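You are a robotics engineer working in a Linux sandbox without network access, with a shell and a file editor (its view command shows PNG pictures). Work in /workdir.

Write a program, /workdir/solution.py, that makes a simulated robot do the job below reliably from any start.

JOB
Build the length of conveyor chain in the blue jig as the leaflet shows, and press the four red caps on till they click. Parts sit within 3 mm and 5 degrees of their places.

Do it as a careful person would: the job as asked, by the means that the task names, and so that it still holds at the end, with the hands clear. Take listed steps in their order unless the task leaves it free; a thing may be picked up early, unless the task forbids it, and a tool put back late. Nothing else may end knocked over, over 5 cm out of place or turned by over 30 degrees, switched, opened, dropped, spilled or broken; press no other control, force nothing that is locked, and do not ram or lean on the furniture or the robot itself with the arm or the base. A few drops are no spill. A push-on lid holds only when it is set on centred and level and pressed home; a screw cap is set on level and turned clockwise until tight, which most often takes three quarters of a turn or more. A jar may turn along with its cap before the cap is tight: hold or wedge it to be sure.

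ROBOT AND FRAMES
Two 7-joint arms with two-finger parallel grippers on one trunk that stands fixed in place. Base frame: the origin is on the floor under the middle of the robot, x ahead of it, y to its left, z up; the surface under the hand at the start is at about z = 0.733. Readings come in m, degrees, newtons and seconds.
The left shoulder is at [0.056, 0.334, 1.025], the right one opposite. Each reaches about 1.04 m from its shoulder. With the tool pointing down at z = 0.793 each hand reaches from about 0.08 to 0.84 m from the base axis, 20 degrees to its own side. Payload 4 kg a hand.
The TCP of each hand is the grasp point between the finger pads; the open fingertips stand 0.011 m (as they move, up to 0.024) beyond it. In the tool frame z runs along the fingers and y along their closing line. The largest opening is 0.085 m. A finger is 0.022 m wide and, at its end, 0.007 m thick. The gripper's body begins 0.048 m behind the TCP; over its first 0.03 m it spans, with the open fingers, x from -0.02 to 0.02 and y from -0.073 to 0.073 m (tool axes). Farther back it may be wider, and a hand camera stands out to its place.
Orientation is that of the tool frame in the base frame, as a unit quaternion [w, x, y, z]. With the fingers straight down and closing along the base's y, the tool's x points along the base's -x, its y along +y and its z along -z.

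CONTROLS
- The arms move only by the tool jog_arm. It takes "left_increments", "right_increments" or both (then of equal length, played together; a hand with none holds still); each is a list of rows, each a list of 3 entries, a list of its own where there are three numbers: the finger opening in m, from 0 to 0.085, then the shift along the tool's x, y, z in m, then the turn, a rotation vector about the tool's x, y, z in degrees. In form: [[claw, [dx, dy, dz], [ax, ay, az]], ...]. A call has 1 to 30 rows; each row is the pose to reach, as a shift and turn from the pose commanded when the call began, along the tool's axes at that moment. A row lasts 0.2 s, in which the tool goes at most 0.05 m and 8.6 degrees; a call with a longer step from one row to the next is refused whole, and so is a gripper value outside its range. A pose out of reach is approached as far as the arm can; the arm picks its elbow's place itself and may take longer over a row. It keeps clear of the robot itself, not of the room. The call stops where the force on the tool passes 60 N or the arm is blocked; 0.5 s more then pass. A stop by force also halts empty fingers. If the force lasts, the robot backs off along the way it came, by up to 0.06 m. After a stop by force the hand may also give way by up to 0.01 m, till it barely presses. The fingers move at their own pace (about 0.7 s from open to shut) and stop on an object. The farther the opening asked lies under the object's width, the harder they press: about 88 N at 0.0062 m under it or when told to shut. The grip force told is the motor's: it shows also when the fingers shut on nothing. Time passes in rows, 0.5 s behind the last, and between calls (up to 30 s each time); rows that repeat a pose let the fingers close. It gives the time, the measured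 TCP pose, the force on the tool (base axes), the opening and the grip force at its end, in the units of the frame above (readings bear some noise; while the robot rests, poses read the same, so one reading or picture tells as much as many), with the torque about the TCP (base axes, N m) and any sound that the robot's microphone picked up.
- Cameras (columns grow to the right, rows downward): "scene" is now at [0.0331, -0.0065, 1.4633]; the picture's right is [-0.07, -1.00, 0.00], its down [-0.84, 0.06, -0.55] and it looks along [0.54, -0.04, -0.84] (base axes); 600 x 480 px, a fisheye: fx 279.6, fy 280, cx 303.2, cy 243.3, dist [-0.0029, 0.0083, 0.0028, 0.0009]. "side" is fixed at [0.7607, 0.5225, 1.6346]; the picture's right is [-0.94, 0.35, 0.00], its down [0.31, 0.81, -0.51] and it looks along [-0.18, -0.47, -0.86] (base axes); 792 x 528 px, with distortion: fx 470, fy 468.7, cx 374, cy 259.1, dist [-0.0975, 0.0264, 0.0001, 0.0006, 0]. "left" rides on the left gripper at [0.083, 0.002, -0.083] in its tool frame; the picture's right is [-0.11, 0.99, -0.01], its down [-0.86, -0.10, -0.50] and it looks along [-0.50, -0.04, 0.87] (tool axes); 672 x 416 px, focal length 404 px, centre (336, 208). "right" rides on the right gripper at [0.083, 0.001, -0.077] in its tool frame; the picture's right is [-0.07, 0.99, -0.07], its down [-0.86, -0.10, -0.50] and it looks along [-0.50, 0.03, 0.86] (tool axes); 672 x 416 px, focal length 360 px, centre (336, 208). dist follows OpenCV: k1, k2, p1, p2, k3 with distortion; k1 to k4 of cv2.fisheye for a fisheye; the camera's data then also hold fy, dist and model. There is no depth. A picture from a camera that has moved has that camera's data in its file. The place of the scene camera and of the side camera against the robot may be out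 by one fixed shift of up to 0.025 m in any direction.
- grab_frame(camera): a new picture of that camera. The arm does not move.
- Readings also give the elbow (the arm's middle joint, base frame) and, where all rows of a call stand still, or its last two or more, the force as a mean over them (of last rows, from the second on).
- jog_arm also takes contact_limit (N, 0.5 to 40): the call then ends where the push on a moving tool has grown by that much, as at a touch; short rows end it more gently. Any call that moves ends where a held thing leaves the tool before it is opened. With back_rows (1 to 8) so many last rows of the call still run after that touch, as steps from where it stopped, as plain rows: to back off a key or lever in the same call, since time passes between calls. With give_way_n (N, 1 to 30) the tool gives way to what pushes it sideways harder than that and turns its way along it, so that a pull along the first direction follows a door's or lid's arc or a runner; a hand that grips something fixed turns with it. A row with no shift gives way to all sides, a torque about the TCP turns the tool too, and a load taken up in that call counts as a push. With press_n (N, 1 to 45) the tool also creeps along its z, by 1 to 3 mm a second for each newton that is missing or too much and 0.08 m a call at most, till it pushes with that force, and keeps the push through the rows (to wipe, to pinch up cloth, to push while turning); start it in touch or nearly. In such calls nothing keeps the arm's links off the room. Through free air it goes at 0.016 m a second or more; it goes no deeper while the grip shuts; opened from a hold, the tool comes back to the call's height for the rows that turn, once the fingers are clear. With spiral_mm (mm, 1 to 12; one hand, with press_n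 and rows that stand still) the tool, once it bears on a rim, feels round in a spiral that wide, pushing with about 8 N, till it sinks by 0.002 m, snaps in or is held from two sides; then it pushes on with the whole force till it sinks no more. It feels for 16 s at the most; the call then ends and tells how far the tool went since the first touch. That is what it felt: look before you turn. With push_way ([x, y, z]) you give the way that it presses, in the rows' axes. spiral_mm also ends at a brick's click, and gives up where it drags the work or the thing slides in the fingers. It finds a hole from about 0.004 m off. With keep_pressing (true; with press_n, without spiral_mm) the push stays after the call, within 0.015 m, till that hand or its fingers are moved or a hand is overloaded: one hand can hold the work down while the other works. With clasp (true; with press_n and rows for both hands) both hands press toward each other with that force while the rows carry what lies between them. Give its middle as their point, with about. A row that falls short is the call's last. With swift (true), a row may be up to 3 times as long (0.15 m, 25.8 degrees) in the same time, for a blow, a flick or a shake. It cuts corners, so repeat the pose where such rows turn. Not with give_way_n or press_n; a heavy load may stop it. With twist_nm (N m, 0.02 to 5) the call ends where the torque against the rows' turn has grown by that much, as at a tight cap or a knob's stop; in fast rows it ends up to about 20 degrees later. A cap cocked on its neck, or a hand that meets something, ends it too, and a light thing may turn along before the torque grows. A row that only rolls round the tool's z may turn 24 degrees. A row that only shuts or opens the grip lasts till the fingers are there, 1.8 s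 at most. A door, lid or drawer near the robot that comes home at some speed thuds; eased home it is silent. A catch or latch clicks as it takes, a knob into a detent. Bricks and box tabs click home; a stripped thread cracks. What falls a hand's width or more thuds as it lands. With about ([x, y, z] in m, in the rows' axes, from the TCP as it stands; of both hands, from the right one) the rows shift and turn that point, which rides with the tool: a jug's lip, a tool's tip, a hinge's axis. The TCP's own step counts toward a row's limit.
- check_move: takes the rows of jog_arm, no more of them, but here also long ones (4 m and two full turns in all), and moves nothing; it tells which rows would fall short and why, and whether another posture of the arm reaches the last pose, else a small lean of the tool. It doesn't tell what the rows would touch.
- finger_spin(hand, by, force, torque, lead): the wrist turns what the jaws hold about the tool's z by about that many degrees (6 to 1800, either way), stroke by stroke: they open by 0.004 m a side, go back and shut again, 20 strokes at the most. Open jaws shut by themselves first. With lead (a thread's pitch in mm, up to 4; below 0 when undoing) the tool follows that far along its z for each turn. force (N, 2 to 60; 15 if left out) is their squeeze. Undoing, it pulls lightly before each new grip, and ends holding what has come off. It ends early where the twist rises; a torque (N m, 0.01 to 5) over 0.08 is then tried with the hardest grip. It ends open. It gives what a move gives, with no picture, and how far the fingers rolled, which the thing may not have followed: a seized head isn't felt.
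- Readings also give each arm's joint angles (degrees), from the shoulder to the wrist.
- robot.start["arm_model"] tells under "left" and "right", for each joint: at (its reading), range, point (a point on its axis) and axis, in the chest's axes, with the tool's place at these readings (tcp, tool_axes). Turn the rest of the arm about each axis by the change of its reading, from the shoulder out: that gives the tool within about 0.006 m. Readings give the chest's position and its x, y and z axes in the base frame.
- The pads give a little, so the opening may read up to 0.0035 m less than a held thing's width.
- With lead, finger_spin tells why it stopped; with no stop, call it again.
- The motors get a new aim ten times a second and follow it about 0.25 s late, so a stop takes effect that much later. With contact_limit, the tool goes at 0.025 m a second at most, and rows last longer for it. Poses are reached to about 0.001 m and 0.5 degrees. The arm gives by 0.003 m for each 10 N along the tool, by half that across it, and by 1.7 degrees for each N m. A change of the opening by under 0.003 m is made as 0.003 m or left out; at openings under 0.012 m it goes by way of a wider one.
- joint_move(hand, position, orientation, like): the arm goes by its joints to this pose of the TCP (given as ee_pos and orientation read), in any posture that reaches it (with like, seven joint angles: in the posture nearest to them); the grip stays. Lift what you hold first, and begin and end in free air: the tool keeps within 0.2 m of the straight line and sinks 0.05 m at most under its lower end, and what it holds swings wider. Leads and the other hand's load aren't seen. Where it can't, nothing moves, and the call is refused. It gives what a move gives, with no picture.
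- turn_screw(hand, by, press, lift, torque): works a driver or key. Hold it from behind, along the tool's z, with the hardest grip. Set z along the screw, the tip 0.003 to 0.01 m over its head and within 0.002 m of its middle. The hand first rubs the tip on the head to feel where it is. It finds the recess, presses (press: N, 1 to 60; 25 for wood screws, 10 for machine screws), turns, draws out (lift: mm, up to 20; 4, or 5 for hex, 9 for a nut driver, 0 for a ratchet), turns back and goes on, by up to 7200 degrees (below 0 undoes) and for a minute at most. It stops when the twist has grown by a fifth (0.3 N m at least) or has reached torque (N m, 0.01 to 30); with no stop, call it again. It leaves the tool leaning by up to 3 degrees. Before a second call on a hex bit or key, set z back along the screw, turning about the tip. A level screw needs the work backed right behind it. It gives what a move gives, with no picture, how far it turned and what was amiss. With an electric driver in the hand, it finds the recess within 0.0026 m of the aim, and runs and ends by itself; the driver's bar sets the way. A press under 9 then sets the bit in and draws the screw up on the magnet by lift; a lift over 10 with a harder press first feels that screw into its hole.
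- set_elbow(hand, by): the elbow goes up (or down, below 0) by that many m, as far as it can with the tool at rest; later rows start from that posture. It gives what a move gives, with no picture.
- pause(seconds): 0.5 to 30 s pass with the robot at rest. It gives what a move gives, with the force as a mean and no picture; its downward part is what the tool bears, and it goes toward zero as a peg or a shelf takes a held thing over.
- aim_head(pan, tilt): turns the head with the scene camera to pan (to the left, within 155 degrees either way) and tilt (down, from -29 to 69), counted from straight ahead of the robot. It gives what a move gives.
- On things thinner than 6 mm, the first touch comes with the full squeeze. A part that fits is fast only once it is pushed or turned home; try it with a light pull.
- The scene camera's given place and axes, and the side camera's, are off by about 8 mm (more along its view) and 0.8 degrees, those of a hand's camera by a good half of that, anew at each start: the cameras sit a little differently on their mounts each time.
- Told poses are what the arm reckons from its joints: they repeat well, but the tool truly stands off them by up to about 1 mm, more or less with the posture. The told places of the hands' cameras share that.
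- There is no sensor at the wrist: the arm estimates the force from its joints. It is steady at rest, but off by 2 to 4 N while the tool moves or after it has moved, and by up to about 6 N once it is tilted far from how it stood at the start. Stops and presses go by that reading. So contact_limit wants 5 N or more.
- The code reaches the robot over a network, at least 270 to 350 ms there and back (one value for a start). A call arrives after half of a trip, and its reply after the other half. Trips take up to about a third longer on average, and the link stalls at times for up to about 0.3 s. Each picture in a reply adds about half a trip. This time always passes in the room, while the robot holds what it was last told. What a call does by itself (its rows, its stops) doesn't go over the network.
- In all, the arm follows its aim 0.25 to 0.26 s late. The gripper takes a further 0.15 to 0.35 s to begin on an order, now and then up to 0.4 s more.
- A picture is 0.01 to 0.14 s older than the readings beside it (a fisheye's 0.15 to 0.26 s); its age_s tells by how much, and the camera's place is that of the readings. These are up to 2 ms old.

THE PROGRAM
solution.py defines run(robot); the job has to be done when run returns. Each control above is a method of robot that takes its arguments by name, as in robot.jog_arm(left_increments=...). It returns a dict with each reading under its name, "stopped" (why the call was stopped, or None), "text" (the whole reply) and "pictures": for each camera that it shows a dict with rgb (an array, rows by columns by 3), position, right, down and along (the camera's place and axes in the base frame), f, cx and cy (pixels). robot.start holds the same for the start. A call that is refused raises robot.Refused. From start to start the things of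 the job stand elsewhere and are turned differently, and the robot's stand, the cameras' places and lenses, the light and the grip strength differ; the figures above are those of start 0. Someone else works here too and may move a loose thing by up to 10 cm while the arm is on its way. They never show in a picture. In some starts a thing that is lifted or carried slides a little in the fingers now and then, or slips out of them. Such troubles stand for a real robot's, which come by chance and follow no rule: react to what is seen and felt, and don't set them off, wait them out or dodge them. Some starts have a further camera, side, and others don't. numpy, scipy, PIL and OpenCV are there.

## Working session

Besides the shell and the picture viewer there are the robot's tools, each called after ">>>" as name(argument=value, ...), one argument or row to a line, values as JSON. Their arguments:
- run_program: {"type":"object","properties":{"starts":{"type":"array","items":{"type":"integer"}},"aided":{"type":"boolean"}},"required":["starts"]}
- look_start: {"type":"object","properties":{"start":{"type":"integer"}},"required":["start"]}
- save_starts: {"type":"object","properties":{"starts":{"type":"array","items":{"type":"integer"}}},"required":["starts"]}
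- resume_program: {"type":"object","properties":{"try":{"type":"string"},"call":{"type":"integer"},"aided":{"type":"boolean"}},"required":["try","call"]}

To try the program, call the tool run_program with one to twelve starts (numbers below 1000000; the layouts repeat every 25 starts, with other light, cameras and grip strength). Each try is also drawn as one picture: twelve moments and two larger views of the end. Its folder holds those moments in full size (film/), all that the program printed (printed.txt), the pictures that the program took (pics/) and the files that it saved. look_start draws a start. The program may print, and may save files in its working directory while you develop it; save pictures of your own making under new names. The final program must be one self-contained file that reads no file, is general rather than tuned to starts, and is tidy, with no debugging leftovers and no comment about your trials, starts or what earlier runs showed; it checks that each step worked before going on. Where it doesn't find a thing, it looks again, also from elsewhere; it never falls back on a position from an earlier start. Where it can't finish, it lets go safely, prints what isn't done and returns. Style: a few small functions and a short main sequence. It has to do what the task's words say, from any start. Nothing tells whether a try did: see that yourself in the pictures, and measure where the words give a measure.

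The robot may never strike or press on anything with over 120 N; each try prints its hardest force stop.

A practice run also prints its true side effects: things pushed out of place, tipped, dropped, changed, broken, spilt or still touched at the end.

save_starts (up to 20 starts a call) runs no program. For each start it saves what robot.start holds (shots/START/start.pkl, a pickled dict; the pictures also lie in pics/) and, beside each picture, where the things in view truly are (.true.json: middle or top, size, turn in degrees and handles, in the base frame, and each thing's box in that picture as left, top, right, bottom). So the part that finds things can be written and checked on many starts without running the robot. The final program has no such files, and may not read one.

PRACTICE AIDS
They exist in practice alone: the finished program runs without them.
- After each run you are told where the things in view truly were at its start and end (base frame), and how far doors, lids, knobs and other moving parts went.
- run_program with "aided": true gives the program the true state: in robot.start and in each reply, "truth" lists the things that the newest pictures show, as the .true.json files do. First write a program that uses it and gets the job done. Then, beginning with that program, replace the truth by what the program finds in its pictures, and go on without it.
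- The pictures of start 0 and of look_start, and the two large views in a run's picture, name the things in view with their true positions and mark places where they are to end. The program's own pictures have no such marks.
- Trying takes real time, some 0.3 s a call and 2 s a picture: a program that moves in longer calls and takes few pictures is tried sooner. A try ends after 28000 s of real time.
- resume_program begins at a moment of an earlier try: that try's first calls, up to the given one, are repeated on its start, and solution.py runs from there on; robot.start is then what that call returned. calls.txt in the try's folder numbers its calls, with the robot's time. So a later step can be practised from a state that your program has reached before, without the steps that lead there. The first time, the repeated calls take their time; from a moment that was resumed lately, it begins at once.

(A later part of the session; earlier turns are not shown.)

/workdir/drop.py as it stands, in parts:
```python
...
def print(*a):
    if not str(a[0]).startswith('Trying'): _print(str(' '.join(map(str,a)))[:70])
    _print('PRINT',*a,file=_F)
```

```bash
cd /workdir && md5sum solution.py && wc -l solution.py && ls runs | grep 021 && ls runs/021_start7016 && ls runs/021_start7016/pics | tail -20; tail -5 v/o0.txt v/o1.txt
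```

```text
cc7fd26568bfce15258f0349bf33923a  solution.py
1523 solution.py
021_start10018
021_start1020
021_start11009
021_start12024
021_start2022
021_start3007
021_start4011
021_start5021
021_start6004
021_start7016
021_start8012
021_start9002
calls.txt
film
film.png
pics
printed.txt
solution.py
482_right.json
482_right.png
485_right.json
485_right.png
495_right.json
495_right.png
505_right.json
505_right.png
508_right.json
508_right.png
517_right.json
517_right.png
528_right.json
528_right.png
531_right.json
531_right.png
540_right.json
540_right.png
550_right.json
550_right.pngtail: option used in invalid context -- 5
```

```bash
cd /workdir && tail -n 5 v/o0.txt; tail -n 5 v/o1.txt; for d in runs/021_start*; do echo $d $(ls $d/pics/*.png | tail -n 1) $(ls $d/film); tail -n 3 $d/printed.txt; done; pgrep -af t29
```

```text
18 21 inner plate[ 0.88 -0.23]y90 drag[ -8. -18.]
18 0 outer plate[ 0.89 -0.24]y103 drag[-20.  -3.]
18 11 inner plate[ 0.76 -0.24]y88 drag[ 16. -12.] inner plate[ 0.88 -0.24]y100 drag[ -8. -18.] outer plate[ 0.7  -0.25]y91 drag[-20.   3.]
24 11 inner plate[ 0.64 -0.36]y77 drag[18.  8.] outer plate[ 0.58 -0.35]y80 drag[-12.  16.]
4 of 32
21 24 inner plate[ 0.86 -0.18]y99 drag[ -8. -18.]
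21 3 inner plate[ 0.86 -0.19]y108 drag[-12.  16.]
2 of 28
runs/021_start10018 runs/021_start10018/pics/521_left.png 00_0s.png 01_48s.png 02_75s.png 03_125s.png 04_203s.png 05_300s.png 06_373s.png 07_529s.png 08_732s.png 09_958s.png 10_1066s.png 11_1214s.png
The chain is built and its caps clicked.
runs/021_start1020 runs/021_start1020/pics/611_left.png 00_0s.png 01_45s.png 02_89s.png 03_152s.png 04_219s.png 05_342s.png 06_429s.png 07_591s.png 08_813s.png 09_1016s.png 10_1190s.png 11_1387s.png
Trying again: the bush link slipped out of the fingers.
Trying again: the outer plate slipped out of the fingers.
The chain is built and its caps clicked.
runs/021_start11009 runs/021_start11009/pics/538_right.png 00_0s.png 01_40s.png 02_87s.png 03_145s.png 04_212s.png 05_301s.png 06_414s.png 07_574s.png 08_785s.png 09_921s.png 10_1077s.png 11_1201s.png
Trying again: the inner plate slipped out of the fingers.
The chain is built and its caps clicked.
runs/021_start12024 runs/021_start12024/pics/522_left.png 00_0s.png 01_46s.png 02_90s.png 03_151s.png 04_211s.png 05_297s.png 06_372s.png 07_526s.png 08_726s.png 09_902s.png 10_1060s.png 11_1183s.png
The chain is built and its caps clicked.
runs/021_start2022 runs/021_start2022/pics/519_right.png 00_0s.png 01_41s.png 02_89s.png 03_116s.png 04_191s.png 05_277s.png 06_393s.png 07_544s.png 08_751s.png 09_884s.png 10_1033s.png 11_1153s.png
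The chain is built and its caps clicked.
runs/021_start3007 runs/021_start3007/pics/542_right.png 00_0s.png 01_45s.png 02_87s.png 03_128s.png 04_205s.png 05_299s.png 06_412s.png 07_565s.png 08_778s.png 09_915s.png 10_1074s.png 11_1198s.png
Trying again: the roller slipped out of the fingers.
Trying again: the fingers missed the cap.
The chain is built and its caps clicked.
runs/021_start4011 runs/021_start4011/pics/545_right.png 00_0s.png 01_45s.png 02_91s.png 03_153s.png 04_222s.png 05_315s.png 06_393s.png 07_549s.png 08_753s.png 09_935s.png 10_1096s.png 11_1231s.png
Trying again: the roller slipped out of the fingers.
Trying again: the inner plate slipped out of the fingers.
The chain is built and its caps clicked.
runs/021_start5021 runs/021_start5021/pics/548_right.png 00_0s.png 01_45s.png 02_87s.png 03_150s.png 04_213s.png 05_306s.png 06_380s.png 07_524s.png 08_730s.png 09_905s.png 10_1063s.png 11_1238s.png
Trying again: the roller slipped out of the fingers.
Trying again: the roller slipped out of the fingers.
The chain is built and its caps clicked.
runs/021_start6004 runs/021_start6004/pics/547_right.png 00_0s.png 01_46s.png 02_94s.png 03_156s.png 04_221s.png 05_312s.png 06_395s.png 07_546s.png 08_759s.png 09_937s.png 10_1098s.png 11_1253s.png
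The chain is built and its caps clicked.
runs/021_start7016 runs/021_start7016/pics/550_right.png 00_0s.png 01_47s.png 02_94s.png 03_154s.png 04_224s.png 05_317s.png 06_398s.png 07_556s.png 08_773s.png 09_957s.png 10_1121s.png 11_1247s.png
Trying again: the fingers missed the bush link.
Trying again: the roller slipped out of the fingers.
The chain is built and its caps clicked.
runs/021_start8012 runs/021_start8012/pics/547_right.png 00_0s.png 01_45s.png 02_91s.png 03_149s.png 04_223s.png 05_311s.png 06_389s.png 07_542s.png 08_751s.png 09_931s.png 10_1090s.png 11_1243s.png
Trying again: the fingers missed the roller.
The chain is built and its caps clicked.
runs/021_start9002 runs/021_start9002/pics/622_right.png 00_0s.png 01_46s.png 02_91s.png 03_173s.png 04_244s.png 05_338s.png 06_475s.png 07_664s.png 08_866s.png 09_1074s.png 10_1278s.png 11_1483s.png
Trying again: the roller slipped out of the fingers.
Trying again: the cap slipped out of the fingers.
The chain is built and its caps clicked.
```

View /workdir/runs/021_start7016/film.png

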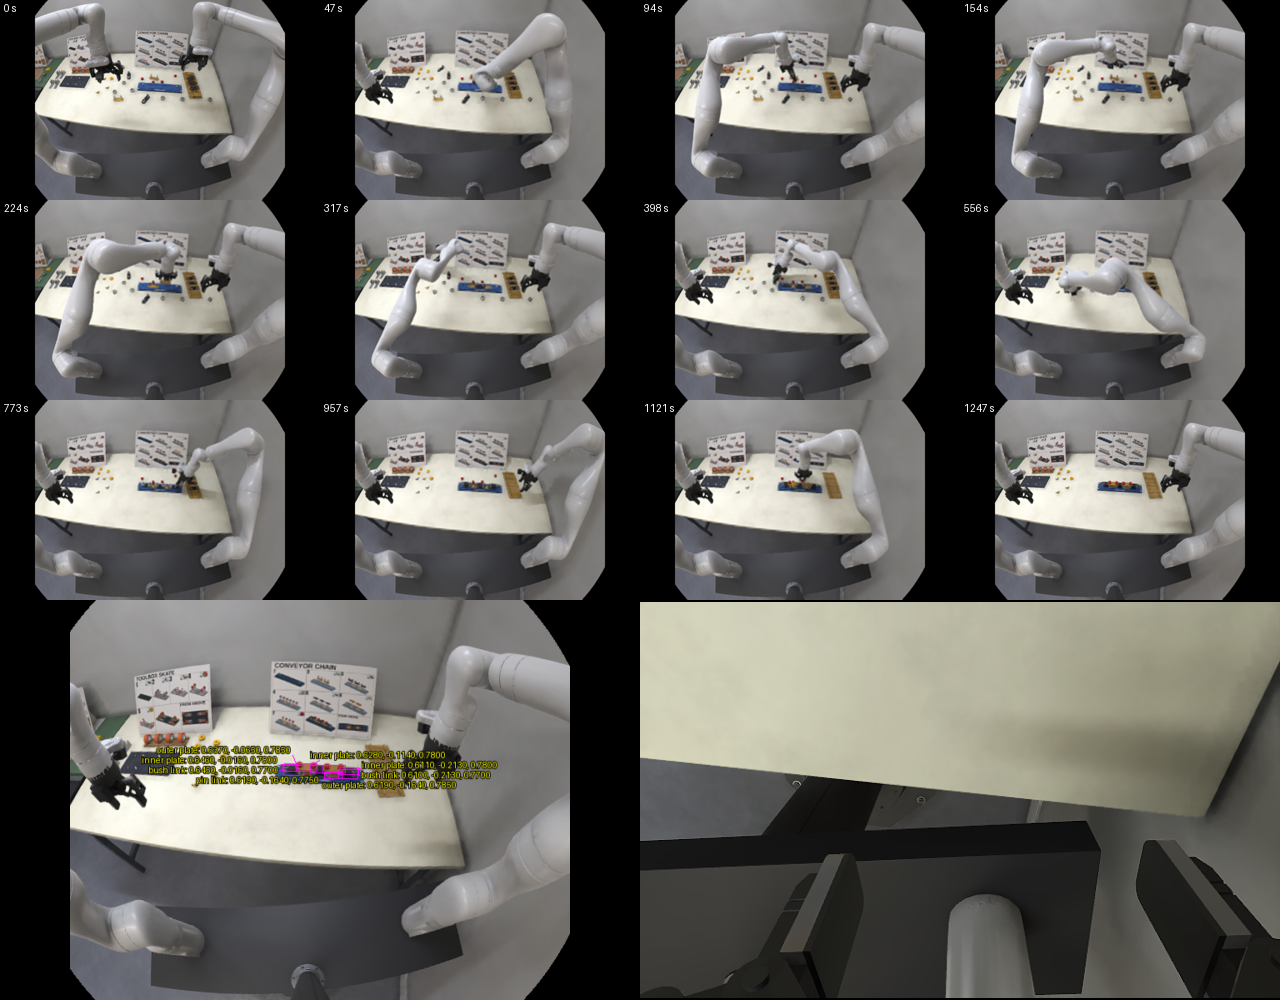

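```bash
cd /workdir && cat > m21.py <<'E'
import glob,cv2,numpy as np,sys
run=sys.argv[1]
ds=sorted(glob.glob(f'runs/{run}_start*'))
ims=[]
for d in ds:
    p=sorted(glob.glob(d+'/pics/*.png'),key=lambda s:int(s.split('/')[-1].split('_')[0]))[-1]
    im=cv2.imread(p); im=cv2.resize(im,(672,416))
    cv2.putText(im,d.split('start')[1],(5,25),0,0.8,(0,255,255),2)
    ims.append(im)
for k in range(0,len(ims),6):
    g=ims[k:k+6]
    while len(g)<6: g.append(np.zeros_like(ims[0]))
    cv2.imwrite(f'v/end_{run}_{k//6}.png',np.vstack([np.hstack(g[i:i+2]) for i in (0,2,4)]))
E
python3 m21.py 021; for d in runs/021_start*; do echo $d $(grep -ci -E "snap|click" $d/calls.txt); done; head -c 600 runs/021_start7016/calls.txt
```

```text
runs/021_start10018 0
runs/021_start1020 0
runs/021_start11009 0
runs/021_start12024 0
runs/021_start2022 0
runs/021_start3007 0
runs/021_start4011 0
runs/021_start5021 0
runs/021_start6004 0
runs/021_start7016 0
runs/021_start8012 0
runs/021_start9002 0
1 7.5 s joint_move
2 19.1 s joint_move
3 20.5 s pause
4 20.8 s grab_frame
5 24.4 s joint_move
6 25.7 s pause
7 26.1 s grab_frame
8 32.6 s joint_move
9 34.0 s pause
10 34.4 s grab_frame
11 40.5 s joint_move
12 46.7 s joint_move
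13 48.1 s pause
14 48.4 s grab_frame
15 52.4 s joint_move
16 56.9 s joint_move
17 58.3 s pause
18 58.6 s grab_frame
19 60.8 s joint_move
20 62.1 s pause
21 62.4 s grab_frame
22 66.0 s joint_move
23 69.3 s joint_move
24 70.6 s pause
25 71.0 s grab_frame
26 77.2 s joint_move
27 80.6 s joint_move
28 83.6 s joint_move
29 86.5 s joint_move
30 87.9 s pause
31 88.2 s grab_frame
```

View /workdir/v/end_021_0.png

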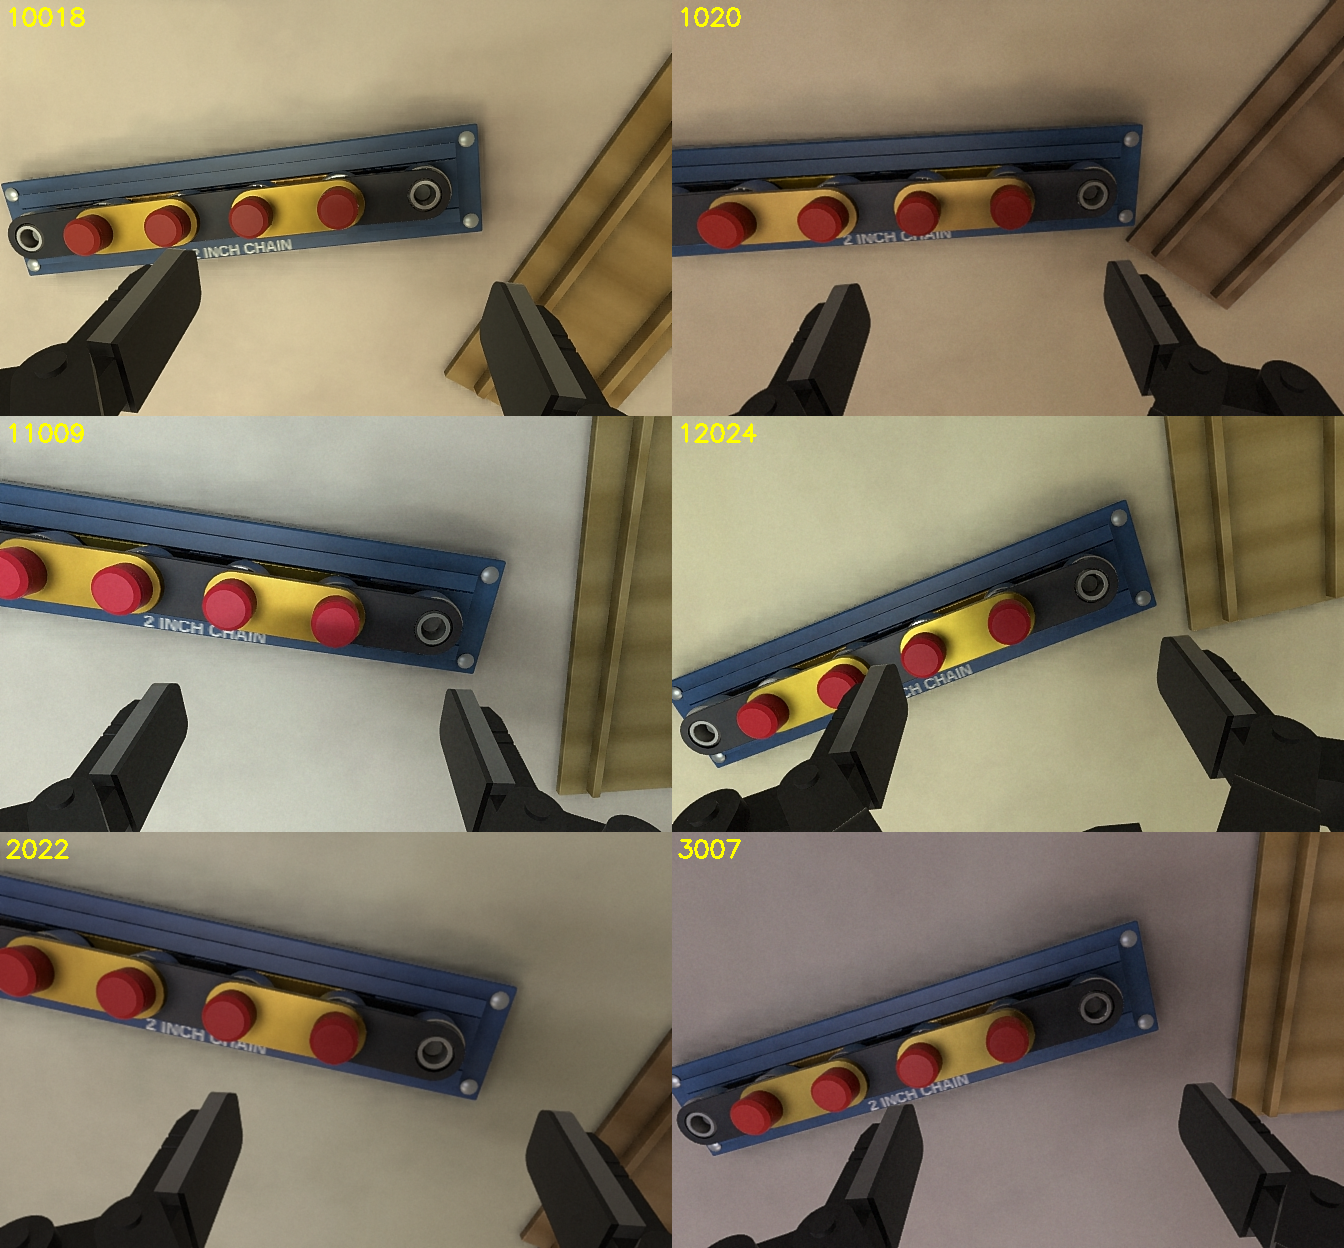

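View /workdir/v/end_021_1.png

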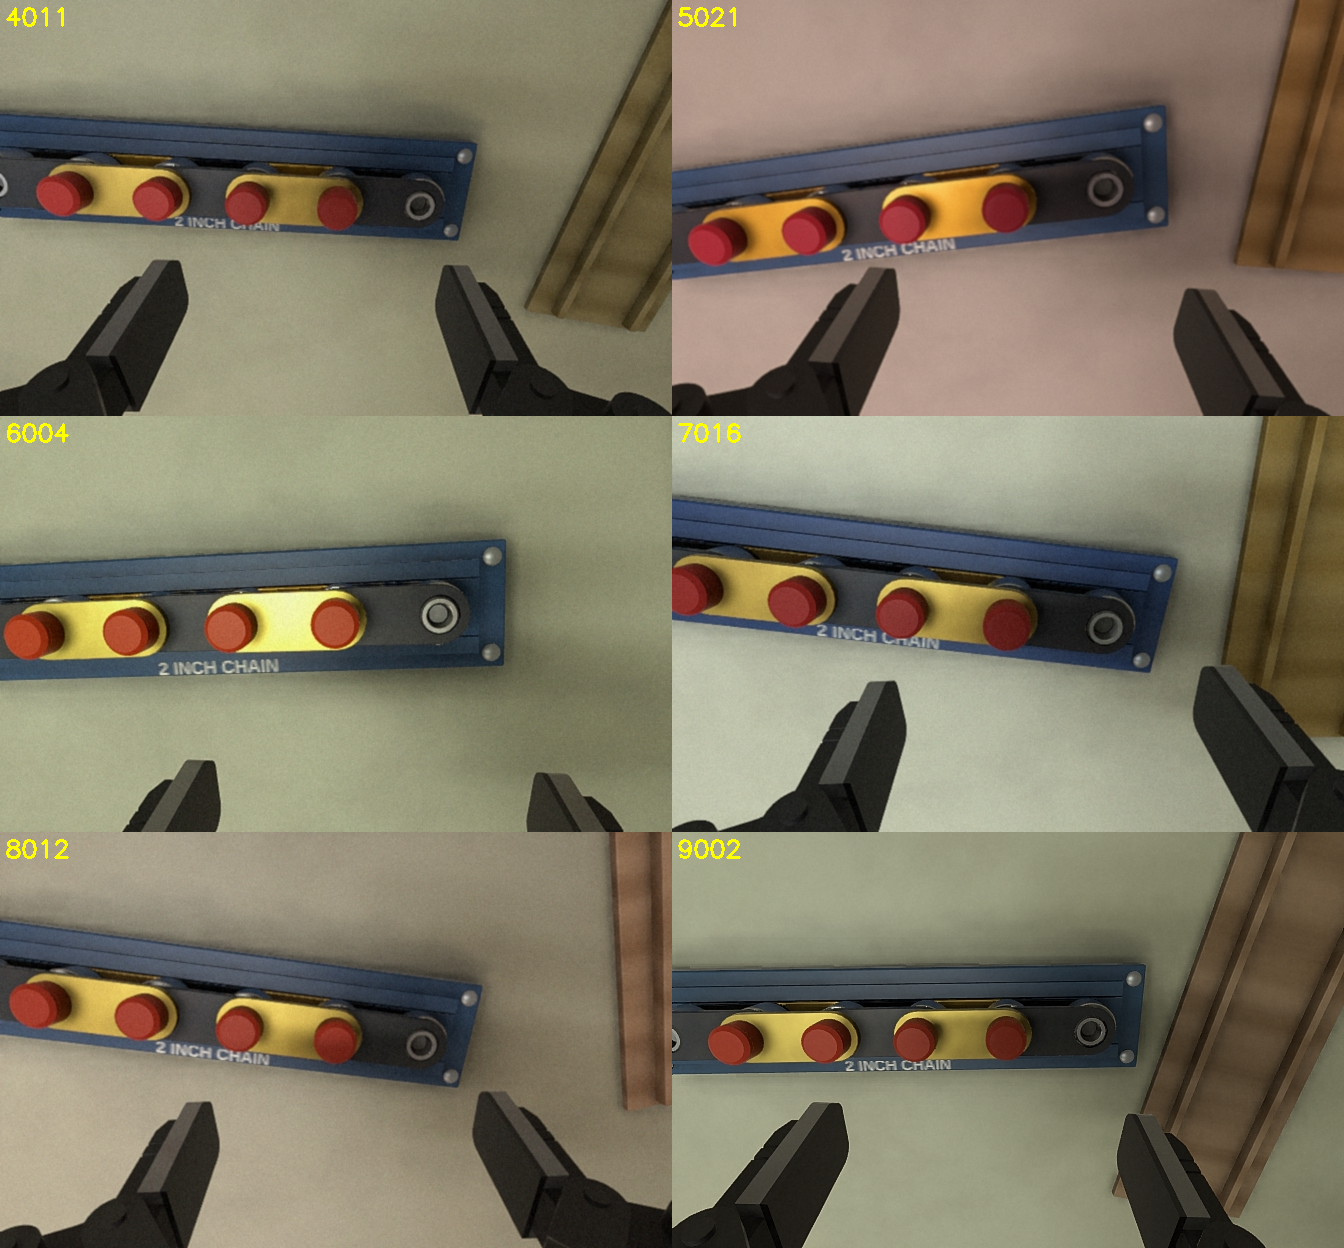

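```bash
cd /workdir && python3 - <<'E'
import glob,cv2,numpy as np
ps=sorted(glob.glob('runs/021_start7016/pics/*.png'),key=lambda s:int(s.split('/')[-1].split('_')[0]))
ps=[p for p in ps if 240<=int(p.split('/')[-1].split('_')[0])<=370]
print(len(ps))
ims=[]
for p in ps:
    im=cv2.resize(cv2.imread(p),(403,250)); cv2.putText(im,p.split('/')[-1][:-4],(5,18),0,0.6,(0,255,255),2); ims.append(im)
while len(ims)%4: ims.append(np.zeros_like(ims[0]))
cv2.imwrite('v/r7016.png',np.vstack([np.hstack(ims[i:i+4]) for i in range(0,len(ims),4)]))
E
```

```text
17
```

View /workdir/v/r7016.png

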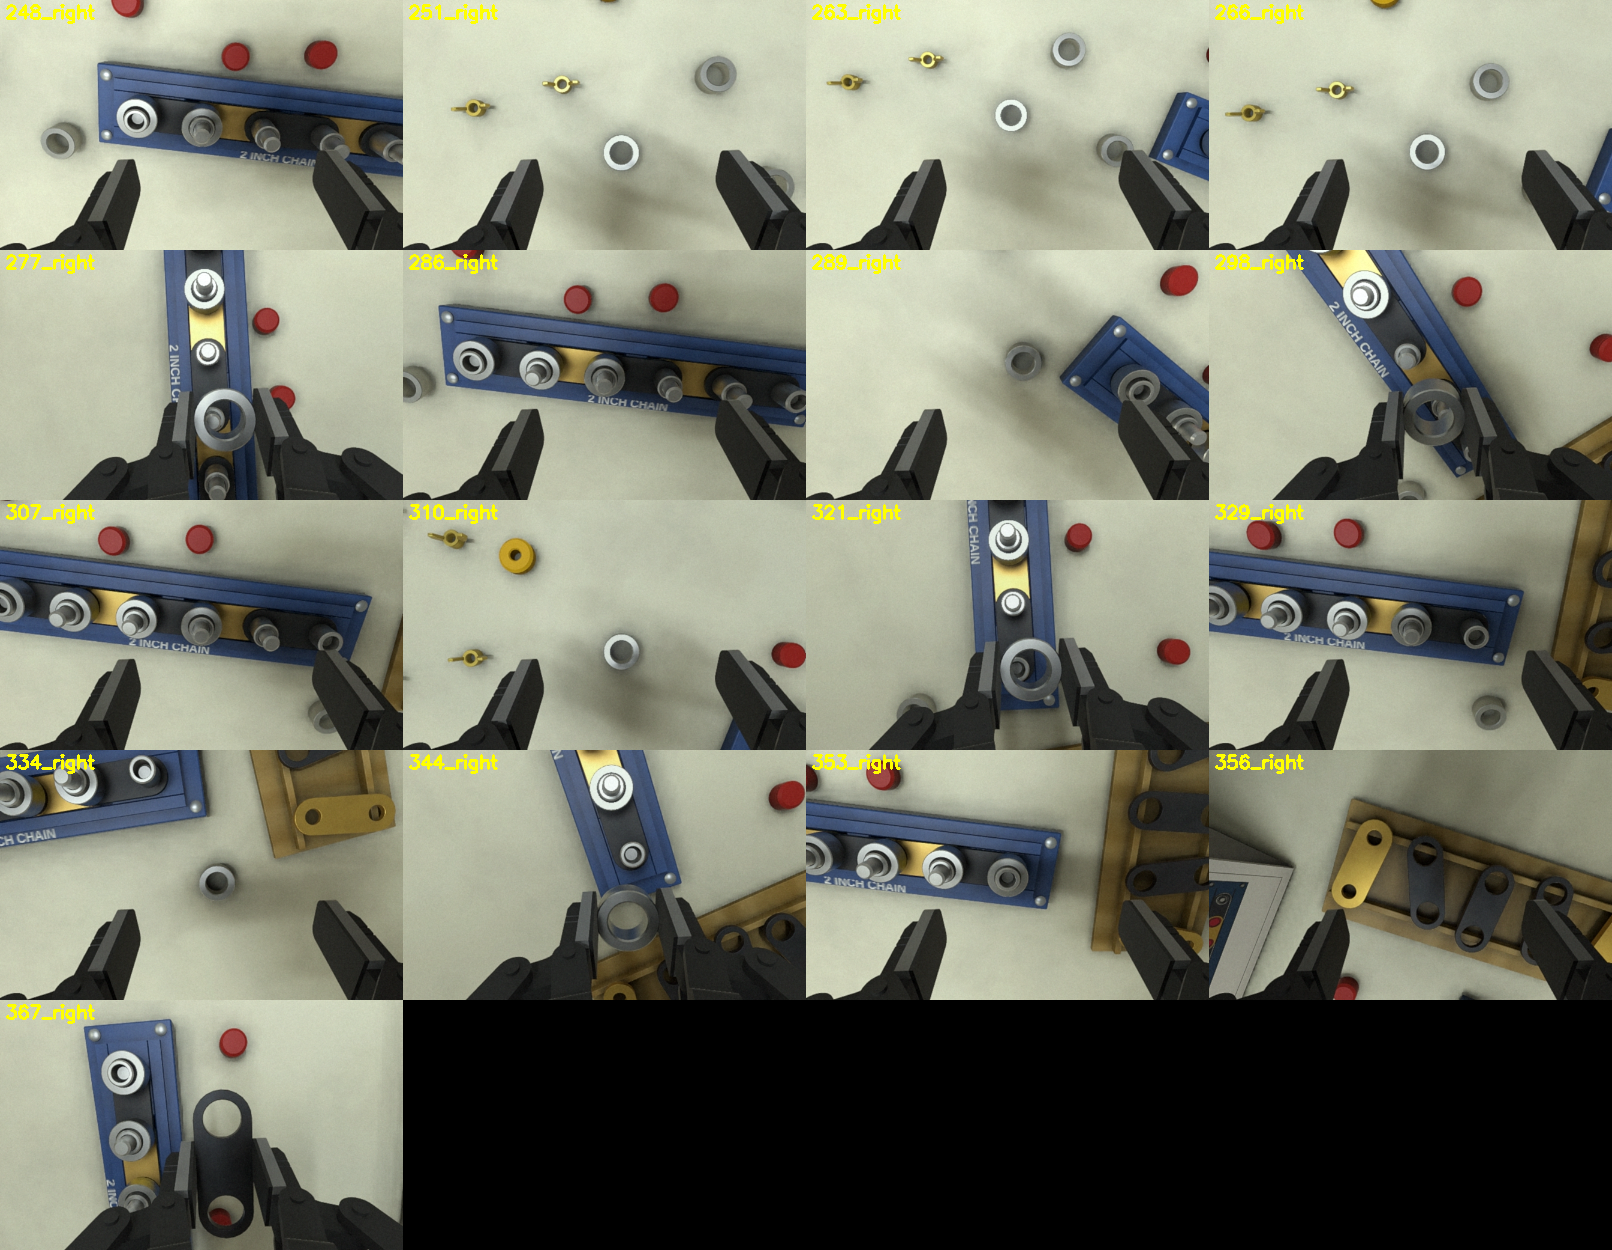

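```bash
cd /workdir && for d in runs/021_start*; do cmp -s $d/solution.py solution.py || echo DIFF $d; done; cat runs/021_start*/printed.txt | sed -E 's/(pin link|bush link|roller|inner plate|outer plate|cap) /PART /; s/missed the .*/missed PART/' | sort | uniq -c; grep -l slipped runs/021_start*/printed.txt | wc -l; grep -n -i -E "truth|open\(|pickle|imwrite|debug|start [0-9]|trial|TODO" solution.py; grep -n -i -E "click|snap" solution.py; sed -n '/^def run/,$p' solution.py; python3 -m pyflakes solution.py 2>&1 | head
```

```text
     12 The chain is built and its caps clicked.
     16 Trying again: the PART slipped out of the fingers.
      4 Trying again: the fingers missed PART
7
61:def best(count, trials):
63:    return sorted(trials, key=lambda trial: -trial[0])[:count]
469:        def frame(trial):
470:            return nudged(body.frame, trial @ free)
476:                miss, *stepped = [((self.pixels(apply(to_camera @ frame(trial), outline[0])) - found) * normals).sum(1)
477:                                  for trial in [values, *(values + 0.01 * np.eye(len(free)))]]
821:    trials = [view.slide(jig.at(pose(share * ray) @ jig.frame @ pose(turn=(0, 0, turn))), 0.025)
823:    return view.fitted(max(trials, key=lambda trial: trial[0])[1], [10, 10, 10, 1, 1, 2])
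904:        trials = [view.slide(Body("leaflet", shape, pose(self.jig.frame[:3, 3], (0, 0, yaw - 90))
907:        return max(trials, key=lambda trial: trial[0])
924:        shape, trials = self.shapes[kind], []
930:            trials += best(3, (trial for trial in slid if trial[0] > 0.35 and has_colour(view, trial[1])))
931:        return [part for _, part in best(14, (trial for trial in trials if self.in_sight(view, trial[1], self.tall)))]
633:        self.pressing = self.clicked = False
662:        self.clicked |= bool(re.search("heard:.*(snap|click)", reply["text"]))
1431:        self.left.clicked = self.right.clicked = False
1460:        """Presses on the cap with the shut fingers' tips, unless it has clicked already."""
1465:            if not any(arm.clicked for arm in self.arms):
1469:        return any(arm.clicked for arm in self.arms)
1523:    print("Not fitted: " + ", ".join(kind for kind, _ in jobs) if jobs else "The chain is built and its caps clicked.")
def run(robot):
    worker = Worker(robot)
    jobs = [(kind, number) for kind, step in STEPS.items() for number in step.seats]
    try:
        worker.survey()
        for kind, number in list(jobs):
            worker.fit(kind, number)
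            if kind != "cap" or worker.press_cap(worker.scene.built[-1]):
                jobs.remove((kind, number))
    except Exception as trouble:  # whatever stops the work, the hands must still be taken clear
        print(f"Giving up: {trouble}.")
    worker.withdraw()
    print("Not fitted: " + ", ".join(kind for kind, _ in jobs) if jobs else "The chain is built and its caps clicked.")
python3.13: No module named pyflakes
```

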